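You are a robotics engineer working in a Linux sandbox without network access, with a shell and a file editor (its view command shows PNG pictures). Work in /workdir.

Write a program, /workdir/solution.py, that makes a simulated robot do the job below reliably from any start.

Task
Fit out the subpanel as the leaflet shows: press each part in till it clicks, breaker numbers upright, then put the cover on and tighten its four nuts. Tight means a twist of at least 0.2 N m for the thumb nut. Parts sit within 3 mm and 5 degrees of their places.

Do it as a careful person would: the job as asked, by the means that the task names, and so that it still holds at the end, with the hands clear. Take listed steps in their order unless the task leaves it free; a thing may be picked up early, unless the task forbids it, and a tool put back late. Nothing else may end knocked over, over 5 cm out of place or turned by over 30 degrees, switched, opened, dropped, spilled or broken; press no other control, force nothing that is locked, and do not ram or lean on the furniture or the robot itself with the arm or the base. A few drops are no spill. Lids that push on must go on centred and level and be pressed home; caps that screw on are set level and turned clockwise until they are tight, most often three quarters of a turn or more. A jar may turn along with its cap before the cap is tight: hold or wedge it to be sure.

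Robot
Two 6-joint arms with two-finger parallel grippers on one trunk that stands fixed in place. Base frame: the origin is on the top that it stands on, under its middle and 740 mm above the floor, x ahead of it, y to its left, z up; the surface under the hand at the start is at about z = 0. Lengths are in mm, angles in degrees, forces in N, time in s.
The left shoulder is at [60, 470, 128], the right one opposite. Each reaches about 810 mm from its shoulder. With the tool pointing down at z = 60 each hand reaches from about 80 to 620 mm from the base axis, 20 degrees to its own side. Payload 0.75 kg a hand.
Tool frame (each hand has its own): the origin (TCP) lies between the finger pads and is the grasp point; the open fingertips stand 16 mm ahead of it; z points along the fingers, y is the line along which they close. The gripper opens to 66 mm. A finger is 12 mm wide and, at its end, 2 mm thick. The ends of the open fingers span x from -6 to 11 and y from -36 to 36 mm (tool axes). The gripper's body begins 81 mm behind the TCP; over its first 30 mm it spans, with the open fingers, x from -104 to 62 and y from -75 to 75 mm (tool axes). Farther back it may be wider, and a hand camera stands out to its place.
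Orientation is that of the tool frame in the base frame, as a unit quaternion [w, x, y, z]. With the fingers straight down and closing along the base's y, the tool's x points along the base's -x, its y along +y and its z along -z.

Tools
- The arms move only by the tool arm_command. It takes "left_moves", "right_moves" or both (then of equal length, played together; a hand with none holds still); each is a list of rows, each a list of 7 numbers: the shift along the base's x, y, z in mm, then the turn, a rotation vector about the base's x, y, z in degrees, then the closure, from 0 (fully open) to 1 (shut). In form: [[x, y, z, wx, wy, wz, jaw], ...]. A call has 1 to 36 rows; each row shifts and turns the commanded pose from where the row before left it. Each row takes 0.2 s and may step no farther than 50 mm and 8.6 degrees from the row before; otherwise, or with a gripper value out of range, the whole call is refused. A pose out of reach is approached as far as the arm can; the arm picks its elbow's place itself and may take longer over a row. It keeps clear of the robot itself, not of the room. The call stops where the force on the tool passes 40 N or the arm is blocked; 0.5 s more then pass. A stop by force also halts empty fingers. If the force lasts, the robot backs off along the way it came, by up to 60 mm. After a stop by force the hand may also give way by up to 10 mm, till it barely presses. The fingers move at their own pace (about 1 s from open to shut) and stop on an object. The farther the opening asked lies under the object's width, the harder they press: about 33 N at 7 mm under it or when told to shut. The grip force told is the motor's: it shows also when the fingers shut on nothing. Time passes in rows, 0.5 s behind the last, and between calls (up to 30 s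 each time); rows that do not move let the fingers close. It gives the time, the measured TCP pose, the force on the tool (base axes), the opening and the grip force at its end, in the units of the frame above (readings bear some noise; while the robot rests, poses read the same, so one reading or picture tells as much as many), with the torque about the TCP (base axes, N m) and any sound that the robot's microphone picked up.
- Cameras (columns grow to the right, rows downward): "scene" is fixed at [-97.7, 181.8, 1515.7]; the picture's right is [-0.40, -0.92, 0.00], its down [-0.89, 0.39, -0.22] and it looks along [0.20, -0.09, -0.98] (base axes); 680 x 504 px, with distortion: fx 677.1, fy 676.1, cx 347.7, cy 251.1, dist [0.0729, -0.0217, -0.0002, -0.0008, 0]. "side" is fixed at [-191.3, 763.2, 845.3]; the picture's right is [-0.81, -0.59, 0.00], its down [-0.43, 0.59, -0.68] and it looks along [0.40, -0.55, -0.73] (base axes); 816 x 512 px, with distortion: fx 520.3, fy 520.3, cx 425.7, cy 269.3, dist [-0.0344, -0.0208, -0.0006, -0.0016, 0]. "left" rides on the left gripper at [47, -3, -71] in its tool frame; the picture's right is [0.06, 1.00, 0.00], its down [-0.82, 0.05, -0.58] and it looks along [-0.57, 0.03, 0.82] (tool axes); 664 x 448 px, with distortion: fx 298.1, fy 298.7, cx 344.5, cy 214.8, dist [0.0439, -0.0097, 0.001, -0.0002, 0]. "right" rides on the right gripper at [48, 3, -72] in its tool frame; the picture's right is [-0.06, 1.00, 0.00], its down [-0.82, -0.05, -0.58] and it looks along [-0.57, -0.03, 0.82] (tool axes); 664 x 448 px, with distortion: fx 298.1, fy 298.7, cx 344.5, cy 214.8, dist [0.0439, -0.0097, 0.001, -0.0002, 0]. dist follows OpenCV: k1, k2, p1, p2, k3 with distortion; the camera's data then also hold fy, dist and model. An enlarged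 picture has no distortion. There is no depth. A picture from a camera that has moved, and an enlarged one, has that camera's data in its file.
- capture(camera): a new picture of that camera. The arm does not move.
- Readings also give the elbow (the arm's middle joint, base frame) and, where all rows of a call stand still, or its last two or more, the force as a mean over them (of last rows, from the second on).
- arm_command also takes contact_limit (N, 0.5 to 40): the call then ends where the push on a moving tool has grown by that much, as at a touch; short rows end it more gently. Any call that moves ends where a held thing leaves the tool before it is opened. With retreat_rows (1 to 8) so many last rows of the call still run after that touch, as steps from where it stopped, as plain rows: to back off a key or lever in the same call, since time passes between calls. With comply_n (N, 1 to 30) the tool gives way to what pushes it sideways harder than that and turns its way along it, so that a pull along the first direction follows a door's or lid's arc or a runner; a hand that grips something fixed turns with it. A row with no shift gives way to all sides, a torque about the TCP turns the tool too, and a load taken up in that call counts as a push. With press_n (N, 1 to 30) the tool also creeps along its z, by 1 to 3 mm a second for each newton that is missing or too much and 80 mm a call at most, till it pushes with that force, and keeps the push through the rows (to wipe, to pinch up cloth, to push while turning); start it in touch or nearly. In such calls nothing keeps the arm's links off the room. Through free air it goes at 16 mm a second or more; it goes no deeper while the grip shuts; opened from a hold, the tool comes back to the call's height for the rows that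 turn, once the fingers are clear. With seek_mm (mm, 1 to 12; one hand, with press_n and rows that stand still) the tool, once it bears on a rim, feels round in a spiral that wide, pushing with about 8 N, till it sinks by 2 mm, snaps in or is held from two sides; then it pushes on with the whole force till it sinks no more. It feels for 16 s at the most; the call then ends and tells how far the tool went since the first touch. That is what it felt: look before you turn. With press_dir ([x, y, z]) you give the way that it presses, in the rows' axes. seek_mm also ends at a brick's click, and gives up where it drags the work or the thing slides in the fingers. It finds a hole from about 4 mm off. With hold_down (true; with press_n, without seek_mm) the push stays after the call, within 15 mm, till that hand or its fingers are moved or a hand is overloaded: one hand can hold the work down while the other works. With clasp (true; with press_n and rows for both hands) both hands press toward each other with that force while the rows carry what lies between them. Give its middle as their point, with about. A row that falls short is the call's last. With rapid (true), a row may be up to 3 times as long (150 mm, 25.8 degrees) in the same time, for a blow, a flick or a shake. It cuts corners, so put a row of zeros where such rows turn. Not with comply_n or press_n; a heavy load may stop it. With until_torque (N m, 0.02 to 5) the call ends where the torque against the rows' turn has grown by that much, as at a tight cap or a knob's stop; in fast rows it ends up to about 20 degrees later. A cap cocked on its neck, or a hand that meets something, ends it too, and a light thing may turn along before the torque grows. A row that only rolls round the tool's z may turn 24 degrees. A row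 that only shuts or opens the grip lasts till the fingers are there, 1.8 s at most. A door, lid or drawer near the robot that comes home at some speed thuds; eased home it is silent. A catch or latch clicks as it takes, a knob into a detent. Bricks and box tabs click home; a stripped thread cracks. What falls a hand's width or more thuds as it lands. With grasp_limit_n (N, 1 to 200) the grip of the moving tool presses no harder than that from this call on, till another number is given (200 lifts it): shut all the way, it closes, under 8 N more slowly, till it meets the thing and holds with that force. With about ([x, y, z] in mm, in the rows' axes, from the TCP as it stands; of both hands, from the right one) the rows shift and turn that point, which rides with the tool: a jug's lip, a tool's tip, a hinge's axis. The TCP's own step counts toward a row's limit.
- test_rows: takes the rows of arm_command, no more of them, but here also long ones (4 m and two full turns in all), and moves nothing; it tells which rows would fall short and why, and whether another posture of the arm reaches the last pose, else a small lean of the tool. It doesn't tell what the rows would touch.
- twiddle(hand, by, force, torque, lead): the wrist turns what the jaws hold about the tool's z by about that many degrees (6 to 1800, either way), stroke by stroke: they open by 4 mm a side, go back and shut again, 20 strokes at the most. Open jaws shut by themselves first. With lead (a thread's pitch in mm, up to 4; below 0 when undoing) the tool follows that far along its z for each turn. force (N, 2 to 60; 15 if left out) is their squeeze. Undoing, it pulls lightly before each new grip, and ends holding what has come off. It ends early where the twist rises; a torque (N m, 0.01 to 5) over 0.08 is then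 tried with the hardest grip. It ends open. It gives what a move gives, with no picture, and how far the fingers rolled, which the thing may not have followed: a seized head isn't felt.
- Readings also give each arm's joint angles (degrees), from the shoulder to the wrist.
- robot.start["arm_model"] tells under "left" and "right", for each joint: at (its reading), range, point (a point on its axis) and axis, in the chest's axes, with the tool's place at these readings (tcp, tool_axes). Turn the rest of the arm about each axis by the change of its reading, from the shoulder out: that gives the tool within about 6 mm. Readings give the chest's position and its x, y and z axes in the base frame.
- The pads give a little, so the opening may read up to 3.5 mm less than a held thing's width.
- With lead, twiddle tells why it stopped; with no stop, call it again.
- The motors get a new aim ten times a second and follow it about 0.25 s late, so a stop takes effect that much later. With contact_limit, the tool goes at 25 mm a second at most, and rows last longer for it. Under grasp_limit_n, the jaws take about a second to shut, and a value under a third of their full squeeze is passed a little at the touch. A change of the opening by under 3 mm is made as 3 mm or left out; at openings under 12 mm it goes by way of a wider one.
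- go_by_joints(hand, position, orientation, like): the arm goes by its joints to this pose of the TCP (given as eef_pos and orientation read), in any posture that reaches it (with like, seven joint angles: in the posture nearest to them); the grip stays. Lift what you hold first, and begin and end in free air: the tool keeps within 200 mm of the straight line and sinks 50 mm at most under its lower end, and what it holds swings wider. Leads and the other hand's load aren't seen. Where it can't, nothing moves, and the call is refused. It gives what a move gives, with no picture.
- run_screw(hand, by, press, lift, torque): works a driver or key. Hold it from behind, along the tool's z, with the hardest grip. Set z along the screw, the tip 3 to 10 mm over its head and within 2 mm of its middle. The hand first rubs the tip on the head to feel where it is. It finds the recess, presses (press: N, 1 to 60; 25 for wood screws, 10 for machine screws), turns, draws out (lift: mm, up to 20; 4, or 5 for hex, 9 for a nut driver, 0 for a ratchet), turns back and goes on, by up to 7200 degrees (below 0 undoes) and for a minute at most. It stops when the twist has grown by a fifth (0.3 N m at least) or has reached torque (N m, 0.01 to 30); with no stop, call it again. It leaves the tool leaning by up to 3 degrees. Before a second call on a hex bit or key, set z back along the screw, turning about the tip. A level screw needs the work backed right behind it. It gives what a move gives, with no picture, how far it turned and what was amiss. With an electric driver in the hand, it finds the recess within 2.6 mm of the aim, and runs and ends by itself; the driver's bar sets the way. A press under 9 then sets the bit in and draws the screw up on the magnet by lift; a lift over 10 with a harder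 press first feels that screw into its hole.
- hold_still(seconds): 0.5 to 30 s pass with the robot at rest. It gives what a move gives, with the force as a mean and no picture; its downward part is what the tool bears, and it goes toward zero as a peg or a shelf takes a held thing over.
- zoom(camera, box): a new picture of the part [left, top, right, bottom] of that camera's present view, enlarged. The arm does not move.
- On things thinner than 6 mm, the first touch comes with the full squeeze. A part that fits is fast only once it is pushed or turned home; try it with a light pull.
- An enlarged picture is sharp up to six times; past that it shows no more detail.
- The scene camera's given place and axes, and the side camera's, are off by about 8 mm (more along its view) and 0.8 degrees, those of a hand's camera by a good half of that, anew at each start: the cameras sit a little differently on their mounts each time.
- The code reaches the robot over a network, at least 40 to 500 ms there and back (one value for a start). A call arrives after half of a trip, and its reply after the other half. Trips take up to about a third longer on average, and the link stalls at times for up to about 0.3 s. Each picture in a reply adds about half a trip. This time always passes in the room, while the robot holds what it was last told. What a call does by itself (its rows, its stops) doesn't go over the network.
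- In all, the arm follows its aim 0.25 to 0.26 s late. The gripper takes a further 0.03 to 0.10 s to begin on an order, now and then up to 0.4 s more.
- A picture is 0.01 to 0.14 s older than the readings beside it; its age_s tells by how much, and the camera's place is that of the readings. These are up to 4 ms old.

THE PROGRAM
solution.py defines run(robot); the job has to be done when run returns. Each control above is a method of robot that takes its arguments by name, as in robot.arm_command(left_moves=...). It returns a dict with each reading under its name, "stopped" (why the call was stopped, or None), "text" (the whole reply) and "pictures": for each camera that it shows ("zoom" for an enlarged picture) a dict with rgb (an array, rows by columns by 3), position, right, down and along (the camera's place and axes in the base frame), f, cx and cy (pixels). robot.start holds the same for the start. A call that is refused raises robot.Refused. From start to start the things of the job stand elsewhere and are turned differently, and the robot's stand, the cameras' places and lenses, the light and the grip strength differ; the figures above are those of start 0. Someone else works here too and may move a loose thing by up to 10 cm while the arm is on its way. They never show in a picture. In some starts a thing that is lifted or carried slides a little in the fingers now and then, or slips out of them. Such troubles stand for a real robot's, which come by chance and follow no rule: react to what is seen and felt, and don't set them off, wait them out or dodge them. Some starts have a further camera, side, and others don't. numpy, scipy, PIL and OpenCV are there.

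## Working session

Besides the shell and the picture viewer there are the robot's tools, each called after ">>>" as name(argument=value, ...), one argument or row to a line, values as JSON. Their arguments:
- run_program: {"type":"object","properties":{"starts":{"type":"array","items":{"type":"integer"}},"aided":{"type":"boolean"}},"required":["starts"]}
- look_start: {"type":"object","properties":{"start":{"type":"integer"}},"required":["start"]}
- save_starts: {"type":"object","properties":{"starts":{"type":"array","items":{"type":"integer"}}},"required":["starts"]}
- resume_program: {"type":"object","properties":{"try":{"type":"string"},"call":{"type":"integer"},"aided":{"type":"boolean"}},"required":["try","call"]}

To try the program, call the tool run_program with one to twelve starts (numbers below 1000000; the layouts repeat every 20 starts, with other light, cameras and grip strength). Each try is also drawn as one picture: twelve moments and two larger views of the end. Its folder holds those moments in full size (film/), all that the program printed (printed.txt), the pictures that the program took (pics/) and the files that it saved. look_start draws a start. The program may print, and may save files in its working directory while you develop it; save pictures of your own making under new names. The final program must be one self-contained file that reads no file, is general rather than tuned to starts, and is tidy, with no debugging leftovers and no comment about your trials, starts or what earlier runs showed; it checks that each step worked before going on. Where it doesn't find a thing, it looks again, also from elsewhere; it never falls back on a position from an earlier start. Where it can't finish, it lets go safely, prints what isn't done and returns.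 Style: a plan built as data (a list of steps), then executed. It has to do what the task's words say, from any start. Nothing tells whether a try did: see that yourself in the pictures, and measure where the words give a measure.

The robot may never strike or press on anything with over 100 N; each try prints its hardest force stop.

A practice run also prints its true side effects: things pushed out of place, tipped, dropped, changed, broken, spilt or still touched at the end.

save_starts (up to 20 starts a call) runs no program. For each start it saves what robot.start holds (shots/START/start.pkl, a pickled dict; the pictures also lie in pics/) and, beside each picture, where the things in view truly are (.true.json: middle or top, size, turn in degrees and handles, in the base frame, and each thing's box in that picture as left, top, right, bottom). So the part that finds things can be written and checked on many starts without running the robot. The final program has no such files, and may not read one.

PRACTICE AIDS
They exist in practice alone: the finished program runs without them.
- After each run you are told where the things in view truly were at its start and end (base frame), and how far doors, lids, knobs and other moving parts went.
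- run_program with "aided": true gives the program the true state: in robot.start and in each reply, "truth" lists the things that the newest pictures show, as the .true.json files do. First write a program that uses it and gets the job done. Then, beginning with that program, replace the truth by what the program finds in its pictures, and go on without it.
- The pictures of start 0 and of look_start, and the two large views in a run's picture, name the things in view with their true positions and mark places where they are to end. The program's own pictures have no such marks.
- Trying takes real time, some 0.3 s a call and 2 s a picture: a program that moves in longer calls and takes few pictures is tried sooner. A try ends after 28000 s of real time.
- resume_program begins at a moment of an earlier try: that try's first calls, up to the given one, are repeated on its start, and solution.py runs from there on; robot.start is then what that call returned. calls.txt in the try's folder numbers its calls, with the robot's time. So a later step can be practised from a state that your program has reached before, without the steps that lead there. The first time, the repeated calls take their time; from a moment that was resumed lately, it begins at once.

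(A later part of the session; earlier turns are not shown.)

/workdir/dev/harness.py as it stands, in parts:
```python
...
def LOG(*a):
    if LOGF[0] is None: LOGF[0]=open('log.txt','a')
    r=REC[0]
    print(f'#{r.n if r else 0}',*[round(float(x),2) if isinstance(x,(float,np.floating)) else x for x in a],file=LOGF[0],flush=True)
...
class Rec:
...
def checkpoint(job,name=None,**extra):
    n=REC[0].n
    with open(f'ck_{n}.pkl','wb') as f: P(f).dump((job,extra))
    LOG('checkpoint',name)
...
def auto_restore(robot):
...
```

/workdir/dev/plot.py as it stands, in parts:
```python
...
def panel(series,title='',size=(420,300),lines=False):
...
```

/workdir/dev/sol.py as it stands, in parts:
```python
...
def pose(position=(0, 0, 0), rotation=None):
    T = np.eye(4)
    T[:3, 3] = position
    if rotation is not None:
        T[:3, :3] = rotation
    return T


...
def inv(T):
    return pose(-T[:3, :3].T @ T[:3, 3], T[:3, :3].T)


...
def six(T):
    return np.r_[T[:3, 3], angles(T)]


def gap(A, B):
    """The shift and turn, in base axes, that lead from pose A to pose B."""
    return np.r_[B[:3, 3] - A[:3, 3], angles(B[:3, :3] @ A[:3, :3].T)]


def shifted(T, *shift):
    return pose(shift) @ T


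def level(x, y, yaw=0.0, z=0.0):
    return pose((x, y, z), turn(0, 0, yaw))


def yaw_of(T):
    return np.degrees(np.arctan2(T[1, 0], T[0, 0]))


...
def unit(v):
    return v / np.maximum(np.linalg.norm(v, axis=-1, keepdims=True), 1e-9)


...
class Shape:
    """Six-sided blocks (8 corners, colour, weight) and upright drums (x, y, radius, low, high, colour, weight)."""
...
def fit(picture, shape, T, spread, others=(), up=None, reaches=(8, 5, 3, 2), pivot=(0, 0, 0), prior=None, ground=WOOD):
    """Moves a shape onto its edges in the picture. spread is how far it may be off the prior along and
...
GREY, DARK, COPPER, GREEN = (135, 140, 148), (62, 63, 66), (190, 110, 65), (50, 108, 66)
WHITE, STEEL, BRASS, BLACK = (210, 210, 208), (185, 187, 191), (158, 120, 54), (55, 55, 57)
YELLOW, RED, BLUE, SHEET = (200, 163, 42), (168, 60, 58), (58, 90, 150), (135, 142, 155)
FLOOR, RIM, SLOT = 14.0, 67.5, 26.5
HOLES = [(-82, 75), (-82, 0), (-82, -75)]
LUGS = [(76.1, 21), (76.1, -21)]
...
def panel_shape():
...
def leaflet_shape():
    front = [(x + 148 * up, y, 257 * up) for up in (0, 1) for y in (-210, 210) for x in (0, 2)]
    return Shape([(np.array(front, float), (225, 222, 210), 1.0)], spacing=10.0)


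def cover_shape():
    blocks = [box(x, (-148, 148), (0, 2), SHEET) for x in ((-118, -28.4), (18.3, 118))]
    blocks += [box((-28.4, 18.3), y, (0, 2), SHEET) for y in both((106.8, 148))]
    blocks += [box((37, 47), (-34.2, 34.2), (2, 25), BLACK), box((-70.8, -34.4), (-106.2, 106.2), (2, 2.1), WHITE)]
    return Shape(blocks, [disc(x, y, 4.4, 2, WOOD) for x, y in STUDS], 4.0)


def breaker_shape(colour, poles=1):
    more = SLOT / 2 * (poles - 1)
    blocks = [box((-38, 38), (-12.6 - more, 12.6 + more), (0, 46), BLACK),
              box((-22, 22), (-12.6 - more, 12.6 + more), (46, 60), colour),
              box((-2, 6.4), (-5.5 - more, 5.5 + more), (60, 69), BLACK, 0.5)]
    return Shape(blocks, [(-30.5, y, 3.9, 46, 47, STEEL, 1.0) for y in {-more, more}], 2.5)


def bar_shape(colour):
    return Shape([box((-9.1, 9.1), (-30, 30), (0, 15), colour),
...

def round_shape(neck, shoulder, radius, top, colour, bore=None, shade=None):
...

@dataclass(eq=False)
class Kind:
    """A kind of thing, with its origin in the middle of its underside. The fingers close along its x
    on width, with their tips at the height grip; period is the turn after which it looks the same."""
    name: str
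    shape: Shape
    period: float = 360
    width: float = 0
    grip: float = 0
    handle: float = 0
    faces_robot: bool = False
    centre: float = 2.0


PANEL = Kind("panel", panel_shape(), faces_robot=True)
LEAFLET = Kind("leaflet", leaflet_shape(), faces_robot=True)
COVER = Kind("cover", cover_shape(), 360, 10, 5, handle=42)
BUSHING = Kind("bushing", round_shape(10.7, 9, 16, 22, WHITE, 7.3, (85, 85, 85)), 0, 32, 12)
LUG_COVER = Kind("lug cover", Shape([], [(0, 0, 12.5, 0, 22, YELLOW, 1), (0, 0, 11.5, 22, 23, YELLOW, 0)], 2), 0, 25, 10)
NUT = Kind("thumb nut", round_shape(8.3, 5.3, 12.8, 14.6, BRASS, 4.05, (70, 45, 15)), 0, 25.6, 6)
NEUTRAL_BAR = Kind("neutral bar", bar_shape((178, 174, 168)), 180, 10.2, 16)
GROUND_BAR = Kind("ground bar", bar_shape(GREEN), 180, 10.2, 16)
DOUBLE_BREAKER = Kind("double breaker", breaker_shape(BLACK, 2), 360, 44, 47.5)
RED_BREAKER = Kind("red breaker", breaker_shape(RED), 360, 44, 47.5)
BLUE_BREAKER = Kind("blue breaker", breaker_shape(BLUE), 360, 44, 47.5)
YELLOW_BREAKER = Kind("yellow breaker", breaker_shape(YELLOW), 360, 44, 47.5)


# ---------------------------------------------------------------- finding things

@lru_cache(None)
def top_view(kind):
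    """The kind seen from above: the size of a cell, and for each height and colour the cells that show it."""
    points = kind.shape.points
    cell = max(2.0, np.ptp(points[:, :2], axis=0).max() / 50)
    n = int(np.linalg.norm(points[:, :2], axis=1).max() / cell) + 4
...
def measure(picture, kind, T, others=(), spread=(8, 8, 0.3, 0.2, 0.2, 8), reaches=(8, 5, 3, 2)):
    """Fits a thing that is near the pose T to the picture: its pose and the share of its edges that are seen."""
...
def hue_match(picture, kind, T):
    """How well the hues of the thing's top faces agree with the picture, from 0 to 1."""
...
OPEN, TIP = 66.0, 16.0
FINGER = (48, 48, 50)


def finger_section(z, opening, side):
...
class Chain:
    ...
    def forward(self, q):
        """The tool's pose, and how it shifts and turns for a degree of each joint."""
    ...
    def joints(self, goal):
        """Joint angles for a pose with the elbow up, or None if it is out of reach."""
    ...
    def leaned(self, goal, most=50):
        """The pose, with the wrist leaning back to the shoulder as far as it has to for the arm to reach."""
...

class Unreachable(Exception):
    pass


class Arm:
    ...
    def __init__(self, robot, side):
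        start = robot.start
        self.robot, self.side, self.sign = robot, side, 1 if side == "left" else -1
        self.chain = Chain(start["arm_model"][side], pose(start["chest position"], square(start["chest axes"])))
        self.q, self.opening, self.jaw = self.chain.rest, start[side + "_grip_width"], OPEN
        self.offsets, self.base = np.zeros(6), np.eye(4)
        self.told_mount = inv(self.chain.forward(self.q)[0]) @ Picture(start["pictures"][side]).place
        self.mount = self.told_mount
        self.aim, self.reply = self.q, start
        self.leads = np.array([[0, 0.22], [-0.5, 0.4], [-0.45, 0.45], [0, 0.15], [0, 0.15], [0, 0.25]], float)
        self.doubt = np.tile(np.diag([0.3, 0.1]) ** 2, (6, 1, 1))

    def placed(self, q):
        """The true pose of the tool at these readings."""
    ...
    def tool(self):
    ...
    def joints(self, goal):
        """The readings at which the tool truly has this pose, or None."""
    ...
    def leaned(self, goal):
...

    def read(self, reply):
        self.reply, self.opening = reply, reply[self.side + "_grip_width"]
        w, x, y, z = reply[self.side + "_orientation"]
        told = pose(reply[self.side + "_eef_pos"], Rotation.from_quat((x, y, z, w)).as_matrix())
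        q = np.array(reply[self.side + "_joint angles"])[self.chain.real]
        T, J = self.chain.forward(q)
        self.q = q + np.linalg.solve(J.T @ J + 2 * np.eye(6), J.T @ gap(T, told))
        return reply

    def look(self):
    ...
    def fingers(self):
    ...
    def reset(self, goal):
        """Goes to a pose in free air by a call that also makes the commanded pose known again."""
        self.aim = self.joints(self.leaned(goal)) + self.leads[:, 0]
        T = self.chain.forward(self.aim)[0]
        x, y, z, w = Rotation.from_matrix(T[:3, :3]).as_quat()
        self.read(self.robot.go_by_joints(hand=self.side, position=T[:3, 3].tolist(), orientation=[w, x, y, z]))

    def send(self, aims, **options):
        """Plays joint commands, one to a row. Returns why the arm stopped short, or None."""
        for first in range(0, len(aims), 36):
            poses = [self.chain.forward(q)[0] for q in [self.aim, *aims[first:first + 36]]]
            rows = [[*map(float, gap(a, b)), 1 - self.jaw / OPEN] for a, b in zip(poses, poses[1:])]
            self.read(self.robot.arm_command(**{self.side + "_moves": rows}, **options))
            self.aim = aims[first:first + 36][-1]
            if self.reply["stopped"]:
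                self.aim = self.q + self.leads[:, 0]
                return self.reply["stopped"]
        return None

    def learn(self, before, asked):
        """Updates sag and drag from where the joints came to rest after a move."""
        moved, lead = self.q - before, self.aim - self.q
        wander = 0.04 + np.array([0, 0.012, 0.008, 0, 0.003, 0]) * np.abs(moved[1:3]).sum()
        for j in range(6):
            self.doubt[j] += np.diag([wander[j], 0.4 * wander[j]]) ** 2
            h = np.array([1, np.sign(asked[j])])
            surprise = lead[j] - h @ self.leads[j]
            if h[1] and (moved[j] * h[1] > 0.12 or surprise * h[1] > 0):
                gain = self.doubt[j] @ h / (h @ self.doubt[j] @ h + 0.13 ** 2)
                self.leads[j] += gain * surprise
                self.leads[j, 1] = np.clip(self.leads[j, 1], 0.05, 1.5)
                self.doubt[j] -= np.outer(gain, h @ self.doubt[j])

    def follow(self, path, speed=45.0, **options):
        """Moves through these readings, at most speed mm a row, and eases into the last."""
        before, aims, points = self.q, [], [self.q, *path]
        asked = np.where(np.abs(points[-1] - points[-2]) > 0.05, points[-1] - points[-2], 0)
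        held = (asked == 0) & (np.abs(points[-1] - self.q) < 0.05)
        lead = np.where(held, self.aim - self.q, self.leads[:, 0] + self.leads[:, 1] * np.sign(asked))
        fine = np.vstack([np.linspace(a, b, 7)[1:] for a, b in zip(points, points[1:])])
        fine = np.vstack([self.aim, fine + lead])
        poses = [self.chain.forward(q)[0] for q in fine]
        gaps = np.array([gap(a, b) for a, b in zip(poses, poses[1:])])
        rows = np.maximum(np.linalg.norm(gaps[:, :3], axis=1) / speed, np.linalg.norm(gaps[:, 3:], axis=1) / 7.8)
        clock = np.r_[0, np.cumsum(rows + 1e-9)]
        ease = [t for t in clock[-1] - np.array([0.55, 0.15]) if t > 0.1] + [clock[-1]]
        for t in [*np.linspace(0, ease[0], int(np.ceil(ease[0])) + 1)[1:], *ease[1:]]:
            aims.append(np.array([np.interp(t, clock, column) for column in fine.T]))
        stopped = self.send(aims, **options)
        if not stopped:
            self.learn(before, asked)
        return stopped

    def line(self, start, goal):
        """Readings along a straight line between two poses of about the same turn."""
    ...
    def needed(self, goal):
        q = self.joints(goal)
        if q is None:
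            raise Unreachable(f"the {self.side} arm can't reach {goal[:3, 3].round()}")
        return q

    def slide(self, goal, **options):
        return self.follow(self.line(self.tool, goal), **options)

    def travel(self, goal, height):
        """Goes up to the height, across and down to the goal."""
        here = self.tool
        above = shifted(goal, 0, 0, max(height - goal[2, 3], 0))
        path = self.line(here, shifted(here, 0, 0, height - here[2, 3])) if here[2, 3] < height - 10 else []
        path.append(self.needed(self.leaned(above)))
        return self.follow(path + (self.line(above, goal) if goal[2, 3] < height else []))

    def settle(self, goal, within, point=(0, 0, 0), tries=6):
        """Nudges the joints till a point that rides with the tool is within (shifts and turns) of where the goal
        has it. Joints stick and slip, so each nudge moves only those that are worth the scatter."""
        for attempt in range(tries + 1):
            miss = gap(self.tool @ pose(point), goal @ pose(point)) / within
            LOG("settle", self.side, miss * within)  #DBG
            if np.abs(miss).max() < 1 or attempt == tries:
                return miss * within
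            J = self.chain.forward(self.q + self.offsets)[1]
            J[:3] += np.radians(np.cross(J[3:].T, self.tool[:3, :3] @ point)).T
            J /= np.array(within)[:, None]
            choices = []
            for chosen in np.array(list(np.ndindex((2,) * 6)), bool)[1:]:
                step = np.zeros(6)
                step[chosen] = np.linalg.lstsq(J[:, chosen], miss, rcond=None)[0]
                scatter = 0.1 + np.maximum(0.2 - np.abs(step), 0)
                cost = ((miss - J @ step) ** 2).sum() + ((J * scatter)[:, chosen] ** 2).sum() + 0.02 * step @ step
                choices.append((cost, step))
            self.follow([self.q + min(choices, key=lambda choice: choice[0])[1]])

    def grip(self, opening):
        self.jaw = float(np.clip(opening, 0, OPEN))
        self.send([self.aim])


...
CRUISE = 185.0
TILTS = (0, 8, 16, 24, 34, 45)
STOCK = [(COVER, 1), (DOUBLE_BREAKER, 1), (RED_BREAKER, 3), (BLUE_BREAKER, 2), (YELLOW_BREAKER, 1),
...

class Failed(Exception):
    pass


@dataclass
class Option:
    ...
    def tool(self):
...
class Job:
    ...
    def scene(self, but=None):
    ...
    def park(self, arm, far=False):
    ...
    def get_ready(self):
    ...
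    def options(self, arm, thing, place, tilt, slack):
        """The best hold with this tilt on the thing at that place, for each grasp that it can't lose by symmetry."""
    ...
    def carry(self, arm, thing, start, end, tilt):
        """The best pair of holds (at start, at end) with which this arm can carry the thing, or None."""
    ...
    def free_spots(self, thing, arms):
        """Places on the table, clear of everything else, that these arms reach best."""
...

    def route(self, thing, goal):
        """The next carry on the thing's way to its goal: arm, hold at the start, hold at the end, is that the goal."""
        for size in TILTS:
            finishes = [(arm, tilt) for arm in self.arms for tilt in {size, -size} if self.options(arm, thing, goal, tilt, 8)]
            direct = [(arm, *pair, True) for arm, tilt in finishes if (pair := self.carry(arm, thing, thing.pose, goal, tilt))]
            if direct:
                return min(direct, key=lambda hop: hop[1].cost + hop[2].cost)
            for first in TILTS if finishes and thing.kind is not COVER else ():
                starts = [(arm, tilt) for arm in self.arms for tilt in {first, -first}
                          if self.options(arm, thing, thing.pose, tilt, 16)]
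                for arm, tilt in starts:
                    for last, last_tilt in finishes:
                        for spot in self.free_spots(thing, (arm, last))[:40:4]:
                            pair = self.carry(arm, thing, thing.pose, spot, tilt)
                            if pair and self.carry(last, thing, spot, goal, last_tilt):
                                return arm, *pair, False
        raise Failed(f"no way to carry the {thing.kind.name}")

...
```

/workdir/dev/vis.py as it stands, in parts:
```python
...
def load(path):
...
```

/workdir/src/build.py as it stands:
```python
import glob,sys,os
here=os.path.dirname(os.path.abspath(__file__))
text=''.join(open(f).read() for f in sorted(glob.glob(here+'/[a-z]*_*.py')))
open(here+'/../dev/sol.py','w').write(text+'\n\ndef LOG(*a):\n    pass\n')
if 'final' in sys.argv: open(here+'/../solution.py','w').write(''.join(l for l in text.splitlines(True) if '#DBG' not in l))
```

View /workdir/dev/o.png

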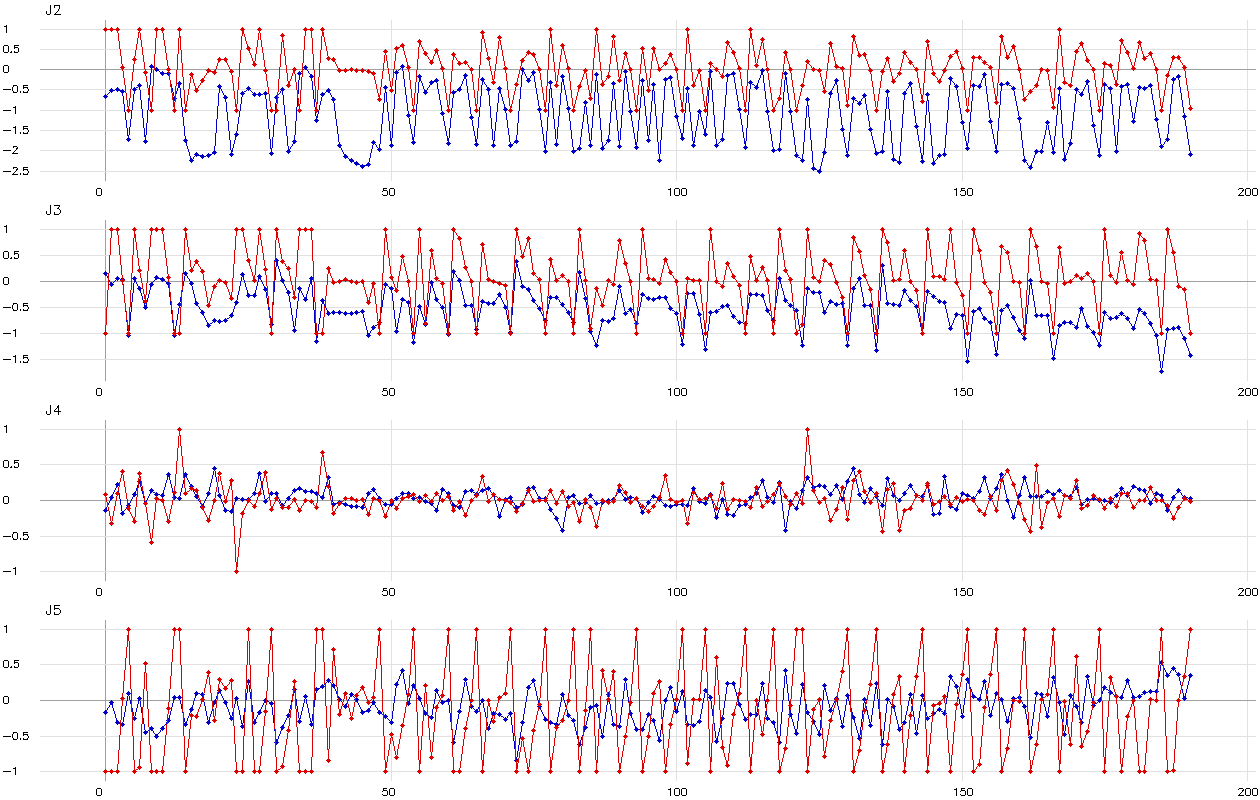

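```bash
cd /workdir && python - <<'E'
import re
p='src/d_arm.py'; s=open(p).read()
s=s.replace('''FINGER = (48, 48, 50)
''','''FINGER = (48, 48, 50)
STIFFNESS = np.array([1.4, 4.7, 4.4, 0.9, 1.3, 0.42])  # N m for a degree by which a joint trails its command
''')
s=s.replace('''class Unreachable(Exception):
    pass
''','''class Failed(Exception):
    """A move or a step did not work."""
''')
s=s.replace('raise Unreachable(','raise Failed(')
s=s.replace('''        self.aim, self.reply = self.q, start
        self.leads = np.array([[0, 0.22], [-0.5, 0.4], [-0.45, 0.45], [0, 0.15], [0, 0.15], [0, 0.25]], float)
''','''        self.aim, self.reply, self.clicks, self.holding = self.q, start, 0, 0.0
        self.leads = np.array([[0, 0.25], [-0.95, 0.6], [-0.5, 0.45], [0, 0.1], [0, 0.15], [0, 0.25]], float)
''')
s=s.replace('''    def read(self, reply):
        self.reply, self.opening = reply, reply[self.side + "_grip_width"]
''','''    def load(self, q):
        """Sag and drag of the shoulder grow with the reach."""
        return np.array([1, abs(self.chain.forward(q)[1][2, 1]) / 7, 1, 1, 1, 1])

    def lead(self, q, direction=0):
        return self.load(q) * (self.leads[:, 0] + self.leads[:, 1] * direction)

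    def rates(self, point):
        """How a point that rides with the tool shifts and turns for a degree of each joint."""
        J = self.chain.forward(self.q + self.offsets)[1]
        J[:3] += np.radians(np.cross(J[3:].T, self.tool[:3, :3] @ point)).T
        return J

    @property
    def force(self):
        return np.array(self.reply.get(self.side + "_mean force", self.reply[self.side + "_force"]))

    def read(self, reply):
        self.reply, self.opening = reply, reply[self.side + "_grip_width"]
        self.clicks += any(line.startswith("heard") and "snap" in line for line in reply["text"].splitlines())
''')
s=s.replace('''        self.aim = self.joints(self.leaned(goal)) + self.leads[:, 0]
''','''        q = self.needed(self.leaned(goal))
        self.aim = q + self.lead(q)
''')
s=s.replace('''            if self.reply["stopped"]:
                self.aim = self.q + self.leads[:, 0]
                return self.reply["stopped"]
        return None
''','''            stopped = self.reply["stopped"]
            if stopped:
                self.aim = self.q
            if self.holding and self.opening < self.holding - 4:
                self.holding = 0.0
                raise Failed(f"the {self.side} hand lost what it held")
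            if stopped:
                return stopped
        return None
''')
s=s.replace('''        moved, lead = self.q - before, self.aim - self.q
''','''        moved, lead = self.q - before, (self.aim - self.q) / self.load(self.q)
''')
s=s.replace('''            if h[1] and (moved[j] * h[1] > 0.12 or surprise * h[1] > 0):
''','''            if h[1] and abs(surprise) < 1.5 and (moved[j] * h[1] > 0.12 or surprise * h[1] > 0):
''')
s=s.replace('''    def follow(self, path, speed=45.0, **options):
        """Moves through these readings, at most speed mm a row, and eases into the last."""
''','''    def follow(self, path, speed=45.0, free=True, **options):
        """Moves through these readings, at most speed mm a row, and eases into the last.
        free says that nothing should be in the way."""
''')
s=s.replace('''        lead = np.where(held, self.aim - self.q, self.leads[:, 0] + self.leads[:, 1] * np.sign(asked))
        fine = np.vstack([np.linspace(a, b, 7)[1:] for a, b in zip(points, points[1:])])
        fine = np.vstack([self.aim, fine + lead])
''','''        fine = np.vstack([np.linspace(a, b, 7)[1:] for a, b in zip(points, points[1:])])
        fine = np.vstack([self.aim, *(q + np.where(held, self.aim - self.q, self.lead(q, np.sign(asked))) for q in fine)])
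''')
s=s.replace('''        if not stopped:
            self.learn(before, asked)
        return stopped
''','''        if free and stopped:
            raise Failed(stopped)
        if free:
            self.learn(before, asked)
''')
s=s.replace('''        return self.follow(self.line(self.tool, goal), **options)
''','''        self.follow(self.line(self.tool, goal), **options)

    def rise(self, by, **options):
        self.slide(shifted(self.tool, 0, 0, by), **options)
''')
s=s.replace('''        """Goes up to the height, across and down to the goal."""''','''        """Goes up to the height, across and down to the goal. In a wide swing it draws the hand in."""''')
s=s.replace('''        path.append(self.needed(self.leaned(above)))
        return self.follow(path + (self.line(above, goal) if goal[2, 3] < height else []))
''','''        first, last = path[-1] if path else self.q, self.needed(self.leaned(above))
        middle = self.placed((first + last) / 2)
        out = (middle[:3, 3] - self.chain.shoulder) * (1, 1, 0)
        if abs(last[0] - first[0]) > 15 and np.linalg.norm(out) > 420:
            via = self.joints(shifted(middle, *(420 * unit(out) - out)))
            path += [] if via is None else [np.r_[via[:5], (first[5] + last[5]) / 2]]
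        self.follow(path + [last] + (self.line(above, goal) if goal[2, 3] < height else []))
''')
s=s.replace('''            J = self.chain.forward(self.q + self.offsets)[1]
            J[:3] += np.radians(np.cross(J[3:].T, self.tool[:3, :3] @ point)).T
            J /= np.array(within)[:, None]
            choices = []
''','''            J, choices = self.rates(point) / np.array(within)[:, None], []
''')
s=s.replace('''                scatter = 0.1 + np.maximum(0.2 - np.abs(step), 0)
''','''                scatter = 0.1 + np.maximum(0.2 - np.abs(step), 0) + (0, 0.15 * (step[1] < 0), 0, 0, 0, 0)
''')
s=s.replace('''    def grip(self, opening):
        self.jaw = float(np.clip(opening, 0, OPEN))
        self.send([self.aim])
''','''    def push(self, newtons, point, direction=(0, 0, -1)):
        """Presses at a point that rides with the tool, by commanding each joint ahead as far as its share of the
        force bends it. With no force the arm only takes its load off."""
        bend = np.degrees(self.rates(point)[:3].T @ direction) * newtons / 1000 / STIFFNESS
        aim = self.q + self.lead(self.q, np.clip(bend / 0.2, -1, 1)) + bend
        way = gap(self.chain.forward(self.aim)[0], self.chain.forward(aim)[0])
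        return self.send([*np.linspace(self.aim, aim, int(np.linalg.norm(way[:3]) / 8) + 3)[1:], aim, aim, aim])

    def grip(self, opening):
        self.jaw, self.holding = float(np.clip(opening, 0, OPEN)), 0.0
        self.send([self.aim])
''')
open(p,'w').write(s)

p='src/b_models.py'; s=open(p).read()
a=s.index('@dataclass(eq=False)\nclass Kind')
s=s[:a]+'''@dataclass(eq=False)
class Kind:
    """A kind of thing, with its origin in the middle of its underside."""
    name: str
    shape: Shape
    period: float = 360  # the turn after which it looks the same; 0 if it is round
    width: float = 0  # the fingers close on this width, along its x,
    grip: float = 0  # with their tips at this height,
    handle: float = 0  # this far along its x,
    centre: float = 2.0  # and with its middle at this x of the tool
    entry: float = 0  # how far over its seat it first meets the panel
    top: float = 0  # the height at which fingertips press it home,
    straddle: float = 0  # with this opening
    faces_robot: bool = False


def breaker(name, colour, poles=1):
    return Kind(name, breaker_shape(colour, poles), 360, 44, 48.5, entry=6.5, top=60, straddle=30)


def bar(name, colour):
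    return Kind(name, bar_shape(colour), 180, 10.2, 17, entry=4, top=25.1)


PANEL = Kind("panel", panel_shape(), faces_robot=True)
LEAFLET = Kind("leaflet", leaflet_shape(), faces_robot=True)
COVER = Kind("cover", cover_shape(), 360, 10, 5, handle=42, entry=14)
BUSHING = Kind("bushing", round_shape(10.7, 9, 16, 22, WHITE, 7.3, (85, 85, 85)), 0, 32, 13.5, entry=9, top=22, straddle=22)
LUG_COVER = Kind("lug cover", Shape([], [(0, 0, 12.5, 0, 22, YELLOW, 1), (0, 0, 11.5, 22, 23, YELLOW, 0)], 2), 0, 25, 11,
                 entry=18, top=23)
NUT = Kind("thumb nut", round_shape(8.3, 5.3, 12.8, 14.6, BRASS, 4.05, (70, 45, 15)), 0, 25.6, 6, centre=0, entry=12)
NEUTRAL_BAR, GROUND_BAR = bar("neutral bar", (178, 174, 168)), bar("ground bar", GREEN)
DOUBLE_BREAKER, RED_BREAKER = breaker("double breaker", BLACK, 2), breaker("red breaker", RED)
BLUE_BREAKER, YELLOW_BREAKER = breaker("blue breaker", BLUE), breaker("yellow breaker", YELLOW)
'''
open(p,'w').write(s)

p='src/e_job.py'; s=open(p).read()
s=s.replace('''class Failed(Exception):
    pass


''','')
a=s.index('    def route(self, thing, goal):')
s=s[:a]+'''    def route(self, things, goal):
        """The next carry that brings one of the things toward the goal: thing, arm, hold at the start, hold at
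        the end, and whether that end is the goal. What no arm can carry all the way goes by a spot on the table."""
        for size in TILTS:
            finishes = [(arm, tilt) for arm in self.arms for tilt in {size, -size}
                        if self.options(arm, things[0], goal, tilt, 8)]
            direct = [(thing, arm, *pair, True) for thing in things for arm, tilt in finishes
                      if (pair := self.carry(arm, thing, thing.pose, goal, tilt))]
            if direct:
                return min(direct, key=lambda hop: hop[2].cost + hop[3].cost)
            for first in TILTS if finishes and things[0].kind is not COVER else ():
                starts = [(min(hold.cost for hold in holds.values()), thing, arm, tilt)
                          for thing in things for arm in self.arms for tilt in {first, -first}
                          if (holds := self.options(arm, thing, thing.pose, tilt, 16))]
                for _, thing, arm, tilt in sorted(starts, key=lambda start: start[0]):
                    for last, last_tilt in finishes:
                        for spot in self.free_spots(thing, (arm, last))[:40:4]:
                            pair = self.carry(arm, thing, thing.pose, spot, tilt)
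                            if pair and self.carry(last, thing, spot, goal, last_tilt):
                                return thing, arm, *pair, False
        raise Failed(f"no way to carry the {things[0].kind.name}")

    # -------- picking and putting down

    def use(self, arm):
        for other in self.arms:
            if other is not arm and other.sign * other.tool[1, 3] < 400:
                self.park(other)

    def spot(self, arm, thing):
        """Measures a thing on the table with the hand's camera."""
        picture, kind = arm.look(), thing.kind
        others = [*self.scene(thing), arm.fingers()]
        T, score = measure(picture, kind, thing.pose, others, (8, 8, 0.7, 0.3, 0.3, 8), (18, 12, 8, 5, 3, 2))
        LOG("spot", kind.name, score, hue_match(picture, kind, T), six(inv(thing.pose) @ T))  #DBG
        if score < 0.45:
            raise Failed(f"the {kind.name} is not where it was")
        thing.pose = level(T[0, 3], T[1, 3], yaw_of(T) if kind.period else yaw_of(thing.pose))

    def pick(self, arm, thing, hold):
        """Picks a thing up from the table; returns its pose in the tool's frame."""
        kind = thing.kind
        self.use(arm)
        arm.jaw, thing.pose = OPEN, hold.pose
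        arm.travel(arm.leaned(shifted(hold.tool, 0, 0, max(60, 115 - hold.tool[2, 3]))), CRUISE)
        self.spot(arm, thing)
        goal = thing.pose @ hold.grasp
        arm.jaw = min(kind.width + 16, OPEN)
        arm.slide(shifted(goal, 0, 0, 24))
        arm.settle(shifted(goal, 0, 0, 24), (2, 2, 5, 2, 2, 2), (0, 0, TIP), 3)
        arm.slide(shifted(goal, 0, 0, 1.5), speed=10)
        arm.settle(goal, (1.5, 1.5, 1.5, 2, 2, 2), (0, 0, TIP), 3)
        held = inv(arm.tool) @ thing.pose
        arm.grip(0)
        LOG("gripped", kind.name, arm.opening, six(inv(goal) @ arm.tool))  #DBG
        if not -4 < arm.opening - kind.width < 3:
            raise Failed(f"the fingers missed the {kind.name}")
        arm.holding, held[1, 3] = arm.opening, inv(hold.grasp)[1, 3]
        arm.rise(40, speed=20)
        return self.check_hold(arm, thing, held)

    def check_hold(self, arm, thing, held):
        """Measures how the thing sits in the fingers: its pose in the tool's frame."""
        kind, picture = thing.kind, arm.look()
        back = inv(picture.place)
        others = [(shape, back @ T) for shape, T in [*self.scene(thing), arm.fingers()]]
        T, score, cov = fit(picture, kind.shape, back @ arm.tool @ held, (0.3, 3, 3, 6, 1, 1 if kind.period else 0.01),
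                            others, back[:3, 2], (14, 10, 6, 4, 3, 2), (kind.handle, 0, kind.grip + 4))
        now = inv(arm.tool) @ picture.place @ T
        LOG("hold", kind.name, score, six(inv(held) @ now), np.sqrt(np.diag(cov)))  #DBG
        return now if score > 0.5 else held

    def let_go(self, arm, thing, held):
        arm.push(0, held[:3, 3])
        arm.grip(thing.kind.width + 10)

    def put_down(self, arm, thing, held, place):
        arm.travel(shifted(place @ inv(held), 0, 0, 25), CRUISE)
        held = self.check_hold(arm, thing, held)
        goal = place @ inv(held)
        arm.slide(shifted(goal, 0, 0, 8), speed=10)
        arm.slide(shifted(goal, 0, 0, -3), speed=5, free=False)
        T = arm.tool @ held
        LOG("put", six(T), arm.force)  #DBG
        thing.pose = level(T[0, 3], T[1, 3], yaw_of(T))
        self.let_go(arm, thing, held)
        arm.rise(50, speed=20)

    def fetch(self, kind, seat):
        """Takes a thing of the kind into a hand that reaches the seat: arm, thing, how it is held, its pose to be."""
        things = [thing for thing in self.things if thing.kind is kind and not thing.fitted]
        if not things:
            raise Failed(f"no {kind.name} in sight")
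        for _ in range(3):
            thing, arm, start, end, last = self.route(things, seat)
            LOG("route", kind.name, arm.side, last, "tilt", np.degrees(np.arccos(-start.tool[2, 2])), start.cost, end.cost, six(start.pose)[[0, 1, 5]], six(end.pose)[[0, 1, 5]])  #DBG
            held = self.pick(arm, thing, start)
            if last:
                return arm, thing, held, end.pose
            self.put_down(arm, thing, held, end.pose)
            things = [thing]
        raise Failed(f"the {kind.name} can't be brought to its place")

    # -------- fitting

    def lower_in(self, arm, thing, held, seat, beside):
        """Lowers a held thing into its seat, coming down at the offset beside; returns how it is held."""
        kind = thing.kind
        within = (0.9, 0.9, 3, 1.2, 1.2, 0.8 if kind.period else 5)
        arm.travel(shifted(seat @ inv(held), *beside, max(95 - seat[2, 3], kind.entry + 20)), CRUISE)
        held = self.check_hold(arm, thing, held)
        arm.slide(shifted(seat @ inv(held), *beside, kind.entry + 12), speed=20)
        for offset in SEARCH:
            goal = shifted(seat @ inv(held), *offset, 0)
            arm.slide(shifted(goal, 0, 0, kind.entry + 6), speed=8)
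            arm.settle(shifted(goal, 0, 0, kind.entry + 5), within, held[:3, 3], 4)
            arm.slide(shifted(goal, 0, 0, kind.entry - 3), speed=4, free=False)
            height = np.inf
            for newtons in (4, 6, 8, 8, 8, 8):
                arm.push(newtons, held[:3, 3])
                before, height = height, (arm.tool @ held)[2, 3] - seat[2, 3]
                LOG("lower", newtons, gap(seat, arm.tool @ held), arm.force)  #DBG
                if height < 1.5:
                    return held
                if before - height < 0.5 and newtons == 8:
                    break
            if height < 0.45 * kind.entry:
                return held
            arm.push(0, held[:3, 3])
            arm.rise(kind.entry + 14 - height, speed=8)
            held = self.check_hold(arm, thing, held)
        raise Failed(f"the {kind.name} does not go into its place")

    def press(self, arm, point, forces, clicks):
        """Presses harder and harder till there is a new click, or the hand slides down the thing."""
        start, gain = arm.tool[2, 3], 1.0
        for newtons in forces:
            if arm.clicks > clicks or arm.tool[2, 3] < start - 4.5:
                break
            stopped = arm.push(gain * newtons, point)
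            LOG("press", newtons, gain, arm.tool[2, 3] - start, arm.force, arm.clicks > clicks)  #DBG
            if stopped:
                break
            gain = np.clip(gain * newtons / max(arm.force[2], 1), 0.75, 1.15)
        arm.push(0, point)
        return arm.clicks > clicks

    def press_in(self, step):
        seat = self.panel.pose @ step.seat
        arm, thing, held, seat = self.fetch(step.kind, seat)
        kind, clicks = step.kind, arm.clicks
        held = self.lower_in(arm, thing, held, seat, step.beside)
        thing.pose, thing.fitted = seat, True
        clicked = self.press(arm, held[:3, 3], (18, 27, 36), clicks)
        arm.grip(kind.width + 10)
        tips = pose((3.5, 0, TIP))
        on_top = pose(seat[:3, 3] + (0, 0, kind.top), arm.tool[:3, :3]) @ inv(tips)
        for _ in range(3):
            if clicked:
                break
            arm.slide(shifted(on_top, 0, 0, 16), speed=15)
            arm.grip(kind.straddle)
            arm.slide(shifted(on_top, 0, 0, 7), speed=8)
            arm.settle(shifted(on_top, 0, 0, 6), (1.3, 1.3, 3, 3, 3, 5), tips[:3, 3], 3)
            arm.slide(shifted(on_top, 0, 0, -3), speed=4, free=False)
            clicked = self.press(arm, tips[:3, 3], (20, 30, 37, 46), clicks)
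        arm.rise(45, speed=15)
        if not clicked:
            raise Failed(f"the {kind.name} did not click")
'''
s=s.replace('''TILTS = (0''','''SEARCH = [(0, 0), (0, 0), (2, 0), (-2, 0), (0, -2), (0, 2)]
TILTS = (0''')
open(p,'w').write(s)
E
cat > src/z_plan.py <<'E'


# ---------------------------------------------------------------- the plan

@dataclass
class Step:
    name: str
    action: object
    kind: Kind
    seat: np.ndarray  # in the panel's frame
    beside: tuple = (0, 0)  # it comes down at this offset, clear of its neighbour


SINGLES = [RED_BREAKER, BLUE_BREAKER, YELLOW_BREAKER, RED_BREAKER, RED_BREAKER, BLUE_BREAKER]
PLAN = [
    *(Step(f"bushing {i + 1}", Job.press_in, BUSHING, level(*hole, z=5)) for i, hole in enumerate(HOLES)),
    Step("neutral bar", Job.press_in, NEUTRAL_BAR, level(76.2, 86.1, z=FLOOR)),
    Step("ground bar", Job.press_in, GROUND_BAR, level(76.2, -86.1, z=FLOOR)),
    *(Step(f"lug cover {i + 1}", Job.press_in, LUG_COVER, level(*lug, z=FLOOR)) for i, lug in enumerate(LUGS)),
    Step("main breaker in slots 1 and 2", Job.press_in, DOUBLE_BREAKER, level(-5, 3 * SLOT, z=19.5)),
    *(Step(f"{kind.name} in slot {i + 3}", Job.press_in, kind, level(-5, (1.5 - i) * SLOT, z=19.5), (0, -7))
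      for i, kind in enumerate(SINGLES)),
]
E
python src/build.py && cat > dev/main.py <<'E'
from harness import *
from sol import *
from harness import LOG
import traceback
def steps(job,first=0,last=99):
    for i,step in list(enumerate(PLAN))[first:last]:
        checkpoint(job,step.name,step=i)
        try: step.action(job,step)
        except Exception: LOG(traceback.format_exc()); print('FAILED at',step.name); return
    checkpoint(job,'end',step=i+1)
def fresh(robot,last=99):
    job=Job(Rec(robot)); job.get_ready(); steps(job,0,last)
def resume(robot,n=99):
    job,x=auto_restore(robot); steps(job,x['step'],x['step']+n)
E
cat > solution.py <<'E'
import sys; sys.path.insert(0,'/workdir/dev')
import main
def run(robot): main.fresh(robot)
E
rm runs/013_start1/ck_*.pkl.bak 2>/dev/null
```

```text
(no output)
```

>>> run_program(
  starts=[0,1,5],
)

```text
start 0: the program ran to its end; ended at 996 s after 499 calls; force stops 0; side effects: none; picture: runs/018_start0/film.png
truly, at the start (base frame, mm): panel cover middle [297.0, 490.0, 13.0], turned -90.0 degrees; cable bushing middle [503.0, -80.0, 11.0], turned -121.0 degrees; cable bushing middle [361.0, -99.0, 11.0], turned -86.0 degrees; cable bushing middle [444.0, -204.0, 11.0], turned -82.0 degrees; neutral bar middle [180.0, -375.0, 13.0], turned 20.0 degrees; ground bar middle [294.0, -378.0, 13.0], turned -28.0 degrees; lug cover middle [497.0, -261.0, 12.0], turned -84.0 degrees; lug cover middle [439.0, -294.0, 12.0], turned -85.0 degrees; double breaker middle [318.0, -277.0, 35.0], turned -88.0 degrees; red breaker middle [94.0, -226.0, 35.0], turned -56.0 degrees; blue breaker middle [331.0, -182.0, 35.0], turned -100.0 degrees; yellow breaker middle [154.0, -110.0, 35.0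], turned -84.0 degrees; red breaker middle [209.0, -271.0, 35.0], turned -71.0 degrees; red breaker middle [195.0, -182.0, 35.0], turned -119.0 degrees; blue breaker middle [282.0, -114.0, 35.0], turned -90.0 degrees; thumb nut middle [459.0, 332.0, 8.0], turned -85.0 degrees
truly, at the end (base frame, mm): panel cover middle [297.0, 490.0, 13.0], turned -90.0 degrees; cable bushing middle [208.0, 100.0, 16.0], turned 87.0 degrees; cable bushing middle [208.0, 25.0, 16.0], turned -146.0 degrees; cable bushing middle [208.0, 175.0, 16.0], turned 54.0 degrees; neutral bar middle [366.0, 186.0, 27.0], turned 90.0 degrees; ground bar middle [366.0, 14.0, 27.0], turned 90.0 degrees; lug cover middle [366.0, 79.0, 26.0], turned 52.0 degrees; lug cover middle [366.0, 121.0, 26.0], turned 40.0 degrees; double breaker middle [285.0, 179.0, 55.0], turned -90.0 degrees; red breaker middle [285.0, 61.0, 55.0], turned -90.0 degrees; blue breaker middle [285.0, 8.0, 55.0], turned -90.0 degrees; yellow breaker middle [285.0, 87.0, 55.0], turned -90.0 degrees; red breaker middle [285.0, 34.0, 55.0], turned -90.0 degrees; red breaker middle [285.0, 140.0, 55.0], turned -90.0 degrees; blue breaker middle [285.0, 114.0, 56.0], turned -90.0 degrees; thumb nut middle [459.0, 332.0, 8.0], turned -85.0 degrees
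/workdir/dev/sol.py:1151: RuntimeWarning: invalid value encountered in arccos
  LOG("route", kind.name, arm.side, last, "tilt", np.degrees(np.arccos(-start.tool[2, 2])), start.cost, end.cost, six(start.pose)[[0, 1, 5]], six(end.pose)[[0, 1, 5]])  #DBG

start 1: the program ran to its end; ended at 414 s after 239 calls; force stops 0; side effects: none; picture: runs/018_start1/film.png
truly, at the start (base frame, mm): panel cover middle [262.0, 230.0, 13.0], turned -113.0 degrees; cable bushing middle [505.0, -328.0, 11.0], turned -85.0 degrees; cable bushing middle [508.0, -384.0, 11.0], turned -105.0 degrees; cable bushing middle [506.0, -480.0, 11.0], turned -95.0 degrees; neutral bar middle [254.0, -615.0, 13.0], turned -35.0 degrees; ground bar middle [346.0, -613.0, 13.0], turned -23.0 degrees; lug cover middle [554.0, -539.0, 12.0], turned -82.0 degrees; lug cover middle [554.0, -597.0, 12.0], turned -119.0 degrees; double breaker middle [360.0, -515.0, 35.0], turned -101.0 degrees; red breaker middle [231.0, -538.0, 35.0], turned -85.0 degrees; blue breaker middle [384.0, -428.0, 35.0], turned -97.0 degrees; yellow breaker middle [195.0, -364.0, 35.0], turned -80.0 degrees; red breaker middle [232.0, -465.0, 35.0], turned -81.0 degrees; red breaker middle [275.0, -416.0, 35.0], turned -91.0 degrees; blue breaker middle [346.0, -366.0, 35.0], turned -87.0 degrees; thumb nut middle [521.0, 18.0, 8.0], turned -65.0 degrees
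truly, at the end (base frame, mm): panel cover middle [262.0, 230.0, 13.0], turned -113.0 degrees; cable bushing middle [258.0, -225.0, 16.0], turned -82.0 degrees; cable bushing middle [258.0, -150.0, 16.0], turned -154.0 degrees; cable bushing middle [258.0, -75.0, 16.0], turned -97.0 degrees; neutral bar middle [416.0, -64.0, 27.0], turned 90.0 degrees; ground bar middle [416.0, -236.0, 27.0], turned 90.0 degrees; lug cover middle [416.0, -129.0, 26.0], turned -43.0 degrees; lug cover middle [416.0, -171.0, 26.0], turned -105.0 degrees; double breaker middle [335.0, -71.0, 55.0], turned -90.0 degrees; red breaker middle [230.0, -538.0, 35.0], turned -85.0 degrees; blue breaker middle [384.0, -428.0, 35.0], turned -97.0 degrees; yellow breaker middle [160.0, -364.0, 35.0], turned -92.0 degrees; red breaker middle [231.0, -465.0, 35.0], turned -82.0 degrees; red breaker middle [335.0, -110.0, 55.0], turned -90.0 degrees; blue breaker middle [294.0, -493.0, 36.0], turned 166.0 degrees; thumb nut middle [521.0, 18.0, 8.0], turned -65.0 degrees
FAILED at blue breaker in slot 4

start 5: the program ran to its end; ended at 178 s after 75 calls; force stops 0; side effects: subpanel bush on the floor; picture: runs/018_start5/film.png
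truly, at the start (base frame, mm): panel cover middle [304.0, 477.0, 13.0], turned -85.0 degrees; cable bushing middle [467.0, -95.0, 11.0], turned -76.0 degrees; cable bushing middle [474.0, -149.0, 11.0], turned -74.0 degrees; cable bushing middle [480.0, -242.0, 11.0], turned -108.0 degrees; neutral bar middle [187.0, -340.0, 13.0], turned 29.0 degrees; ground bar middle [292.0, -381.0, 13.0], turned -18.0 degrees; lug cover middle [402.0, -326.0, 12.0], turned -72.0 degrees; lug cover middle [542.0, -332.0, 12.0], turned -120.0 degrees; double breaker middle [368.0, -254.0, 35.0], turned -98.0 degrees; red breaker middle [230.0, -278.0, 35.0], turned -88.0 degrees; blue breaker middle [369.0, -162.0, 35.0], turned -75.0 degrees; yellow breaker middle [146.0, -20.0, 35.0], turned -100.0 degrees; red breaker middle [270.0, -221.0, 35.0], turned -86.0 degrees; red breaker middle [205.0, -82.0, 35.0], turned -110.0 degrees; blue breaker middle [334.0, -99.0, 35.0], turned -89.0 degrees; thumb nut middle [546.0, 315.0, 8.0], turned -70.0 degrees
truly, at the end (base frame, mm): panel cover middle [304.0, 477.0, 13.0], turned -85.0 degrees; cable bushing middle [-54.0, 359.0, 18.0], turned 137.0 degrees; cable bushing middle [474.0, -149.0, 11.0], turned -74.0 degrees; cable bushing middle [480.0, -242.0, 11.0], turned -108.0 degrees; neutral bar middle [187.0, -340.0, 13.0], turned 29.0 degrees; ground bar middle [292.0, -381.0, 13.0], turned -18.0 degrees; lug cover middle [402.0, -326.0, 12.0], turned -72.0 degrees; lug cover middle [542.0, -332.0, 12.0], turned -120.0 degrees; double breaker middle [368.0, -254.0, 35.0], turned -98.0 degrees; red breaker middle [230.0, -278.0, 35.0], turned -88.0 degrees; blue breaker middle [369.0, -162.0, 35.0], turned -75.0 degrees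; yellow breaker middle [146.0, -20.0, 35.0], turned -100.0 degrees; red breaker middle [270.0, -221.0, 35.0], turned -86.0 degrees; red breaker middle [205.0, -82.0, 35.0], turned -110.0 degrees; blue breaker middle [334.0, -99.0, 35.0], turned -89.0 degrees; thumb nut middle [546.0, 315.0, 8.0], turned -70.0 degrees
FAILED at bushing 1
```

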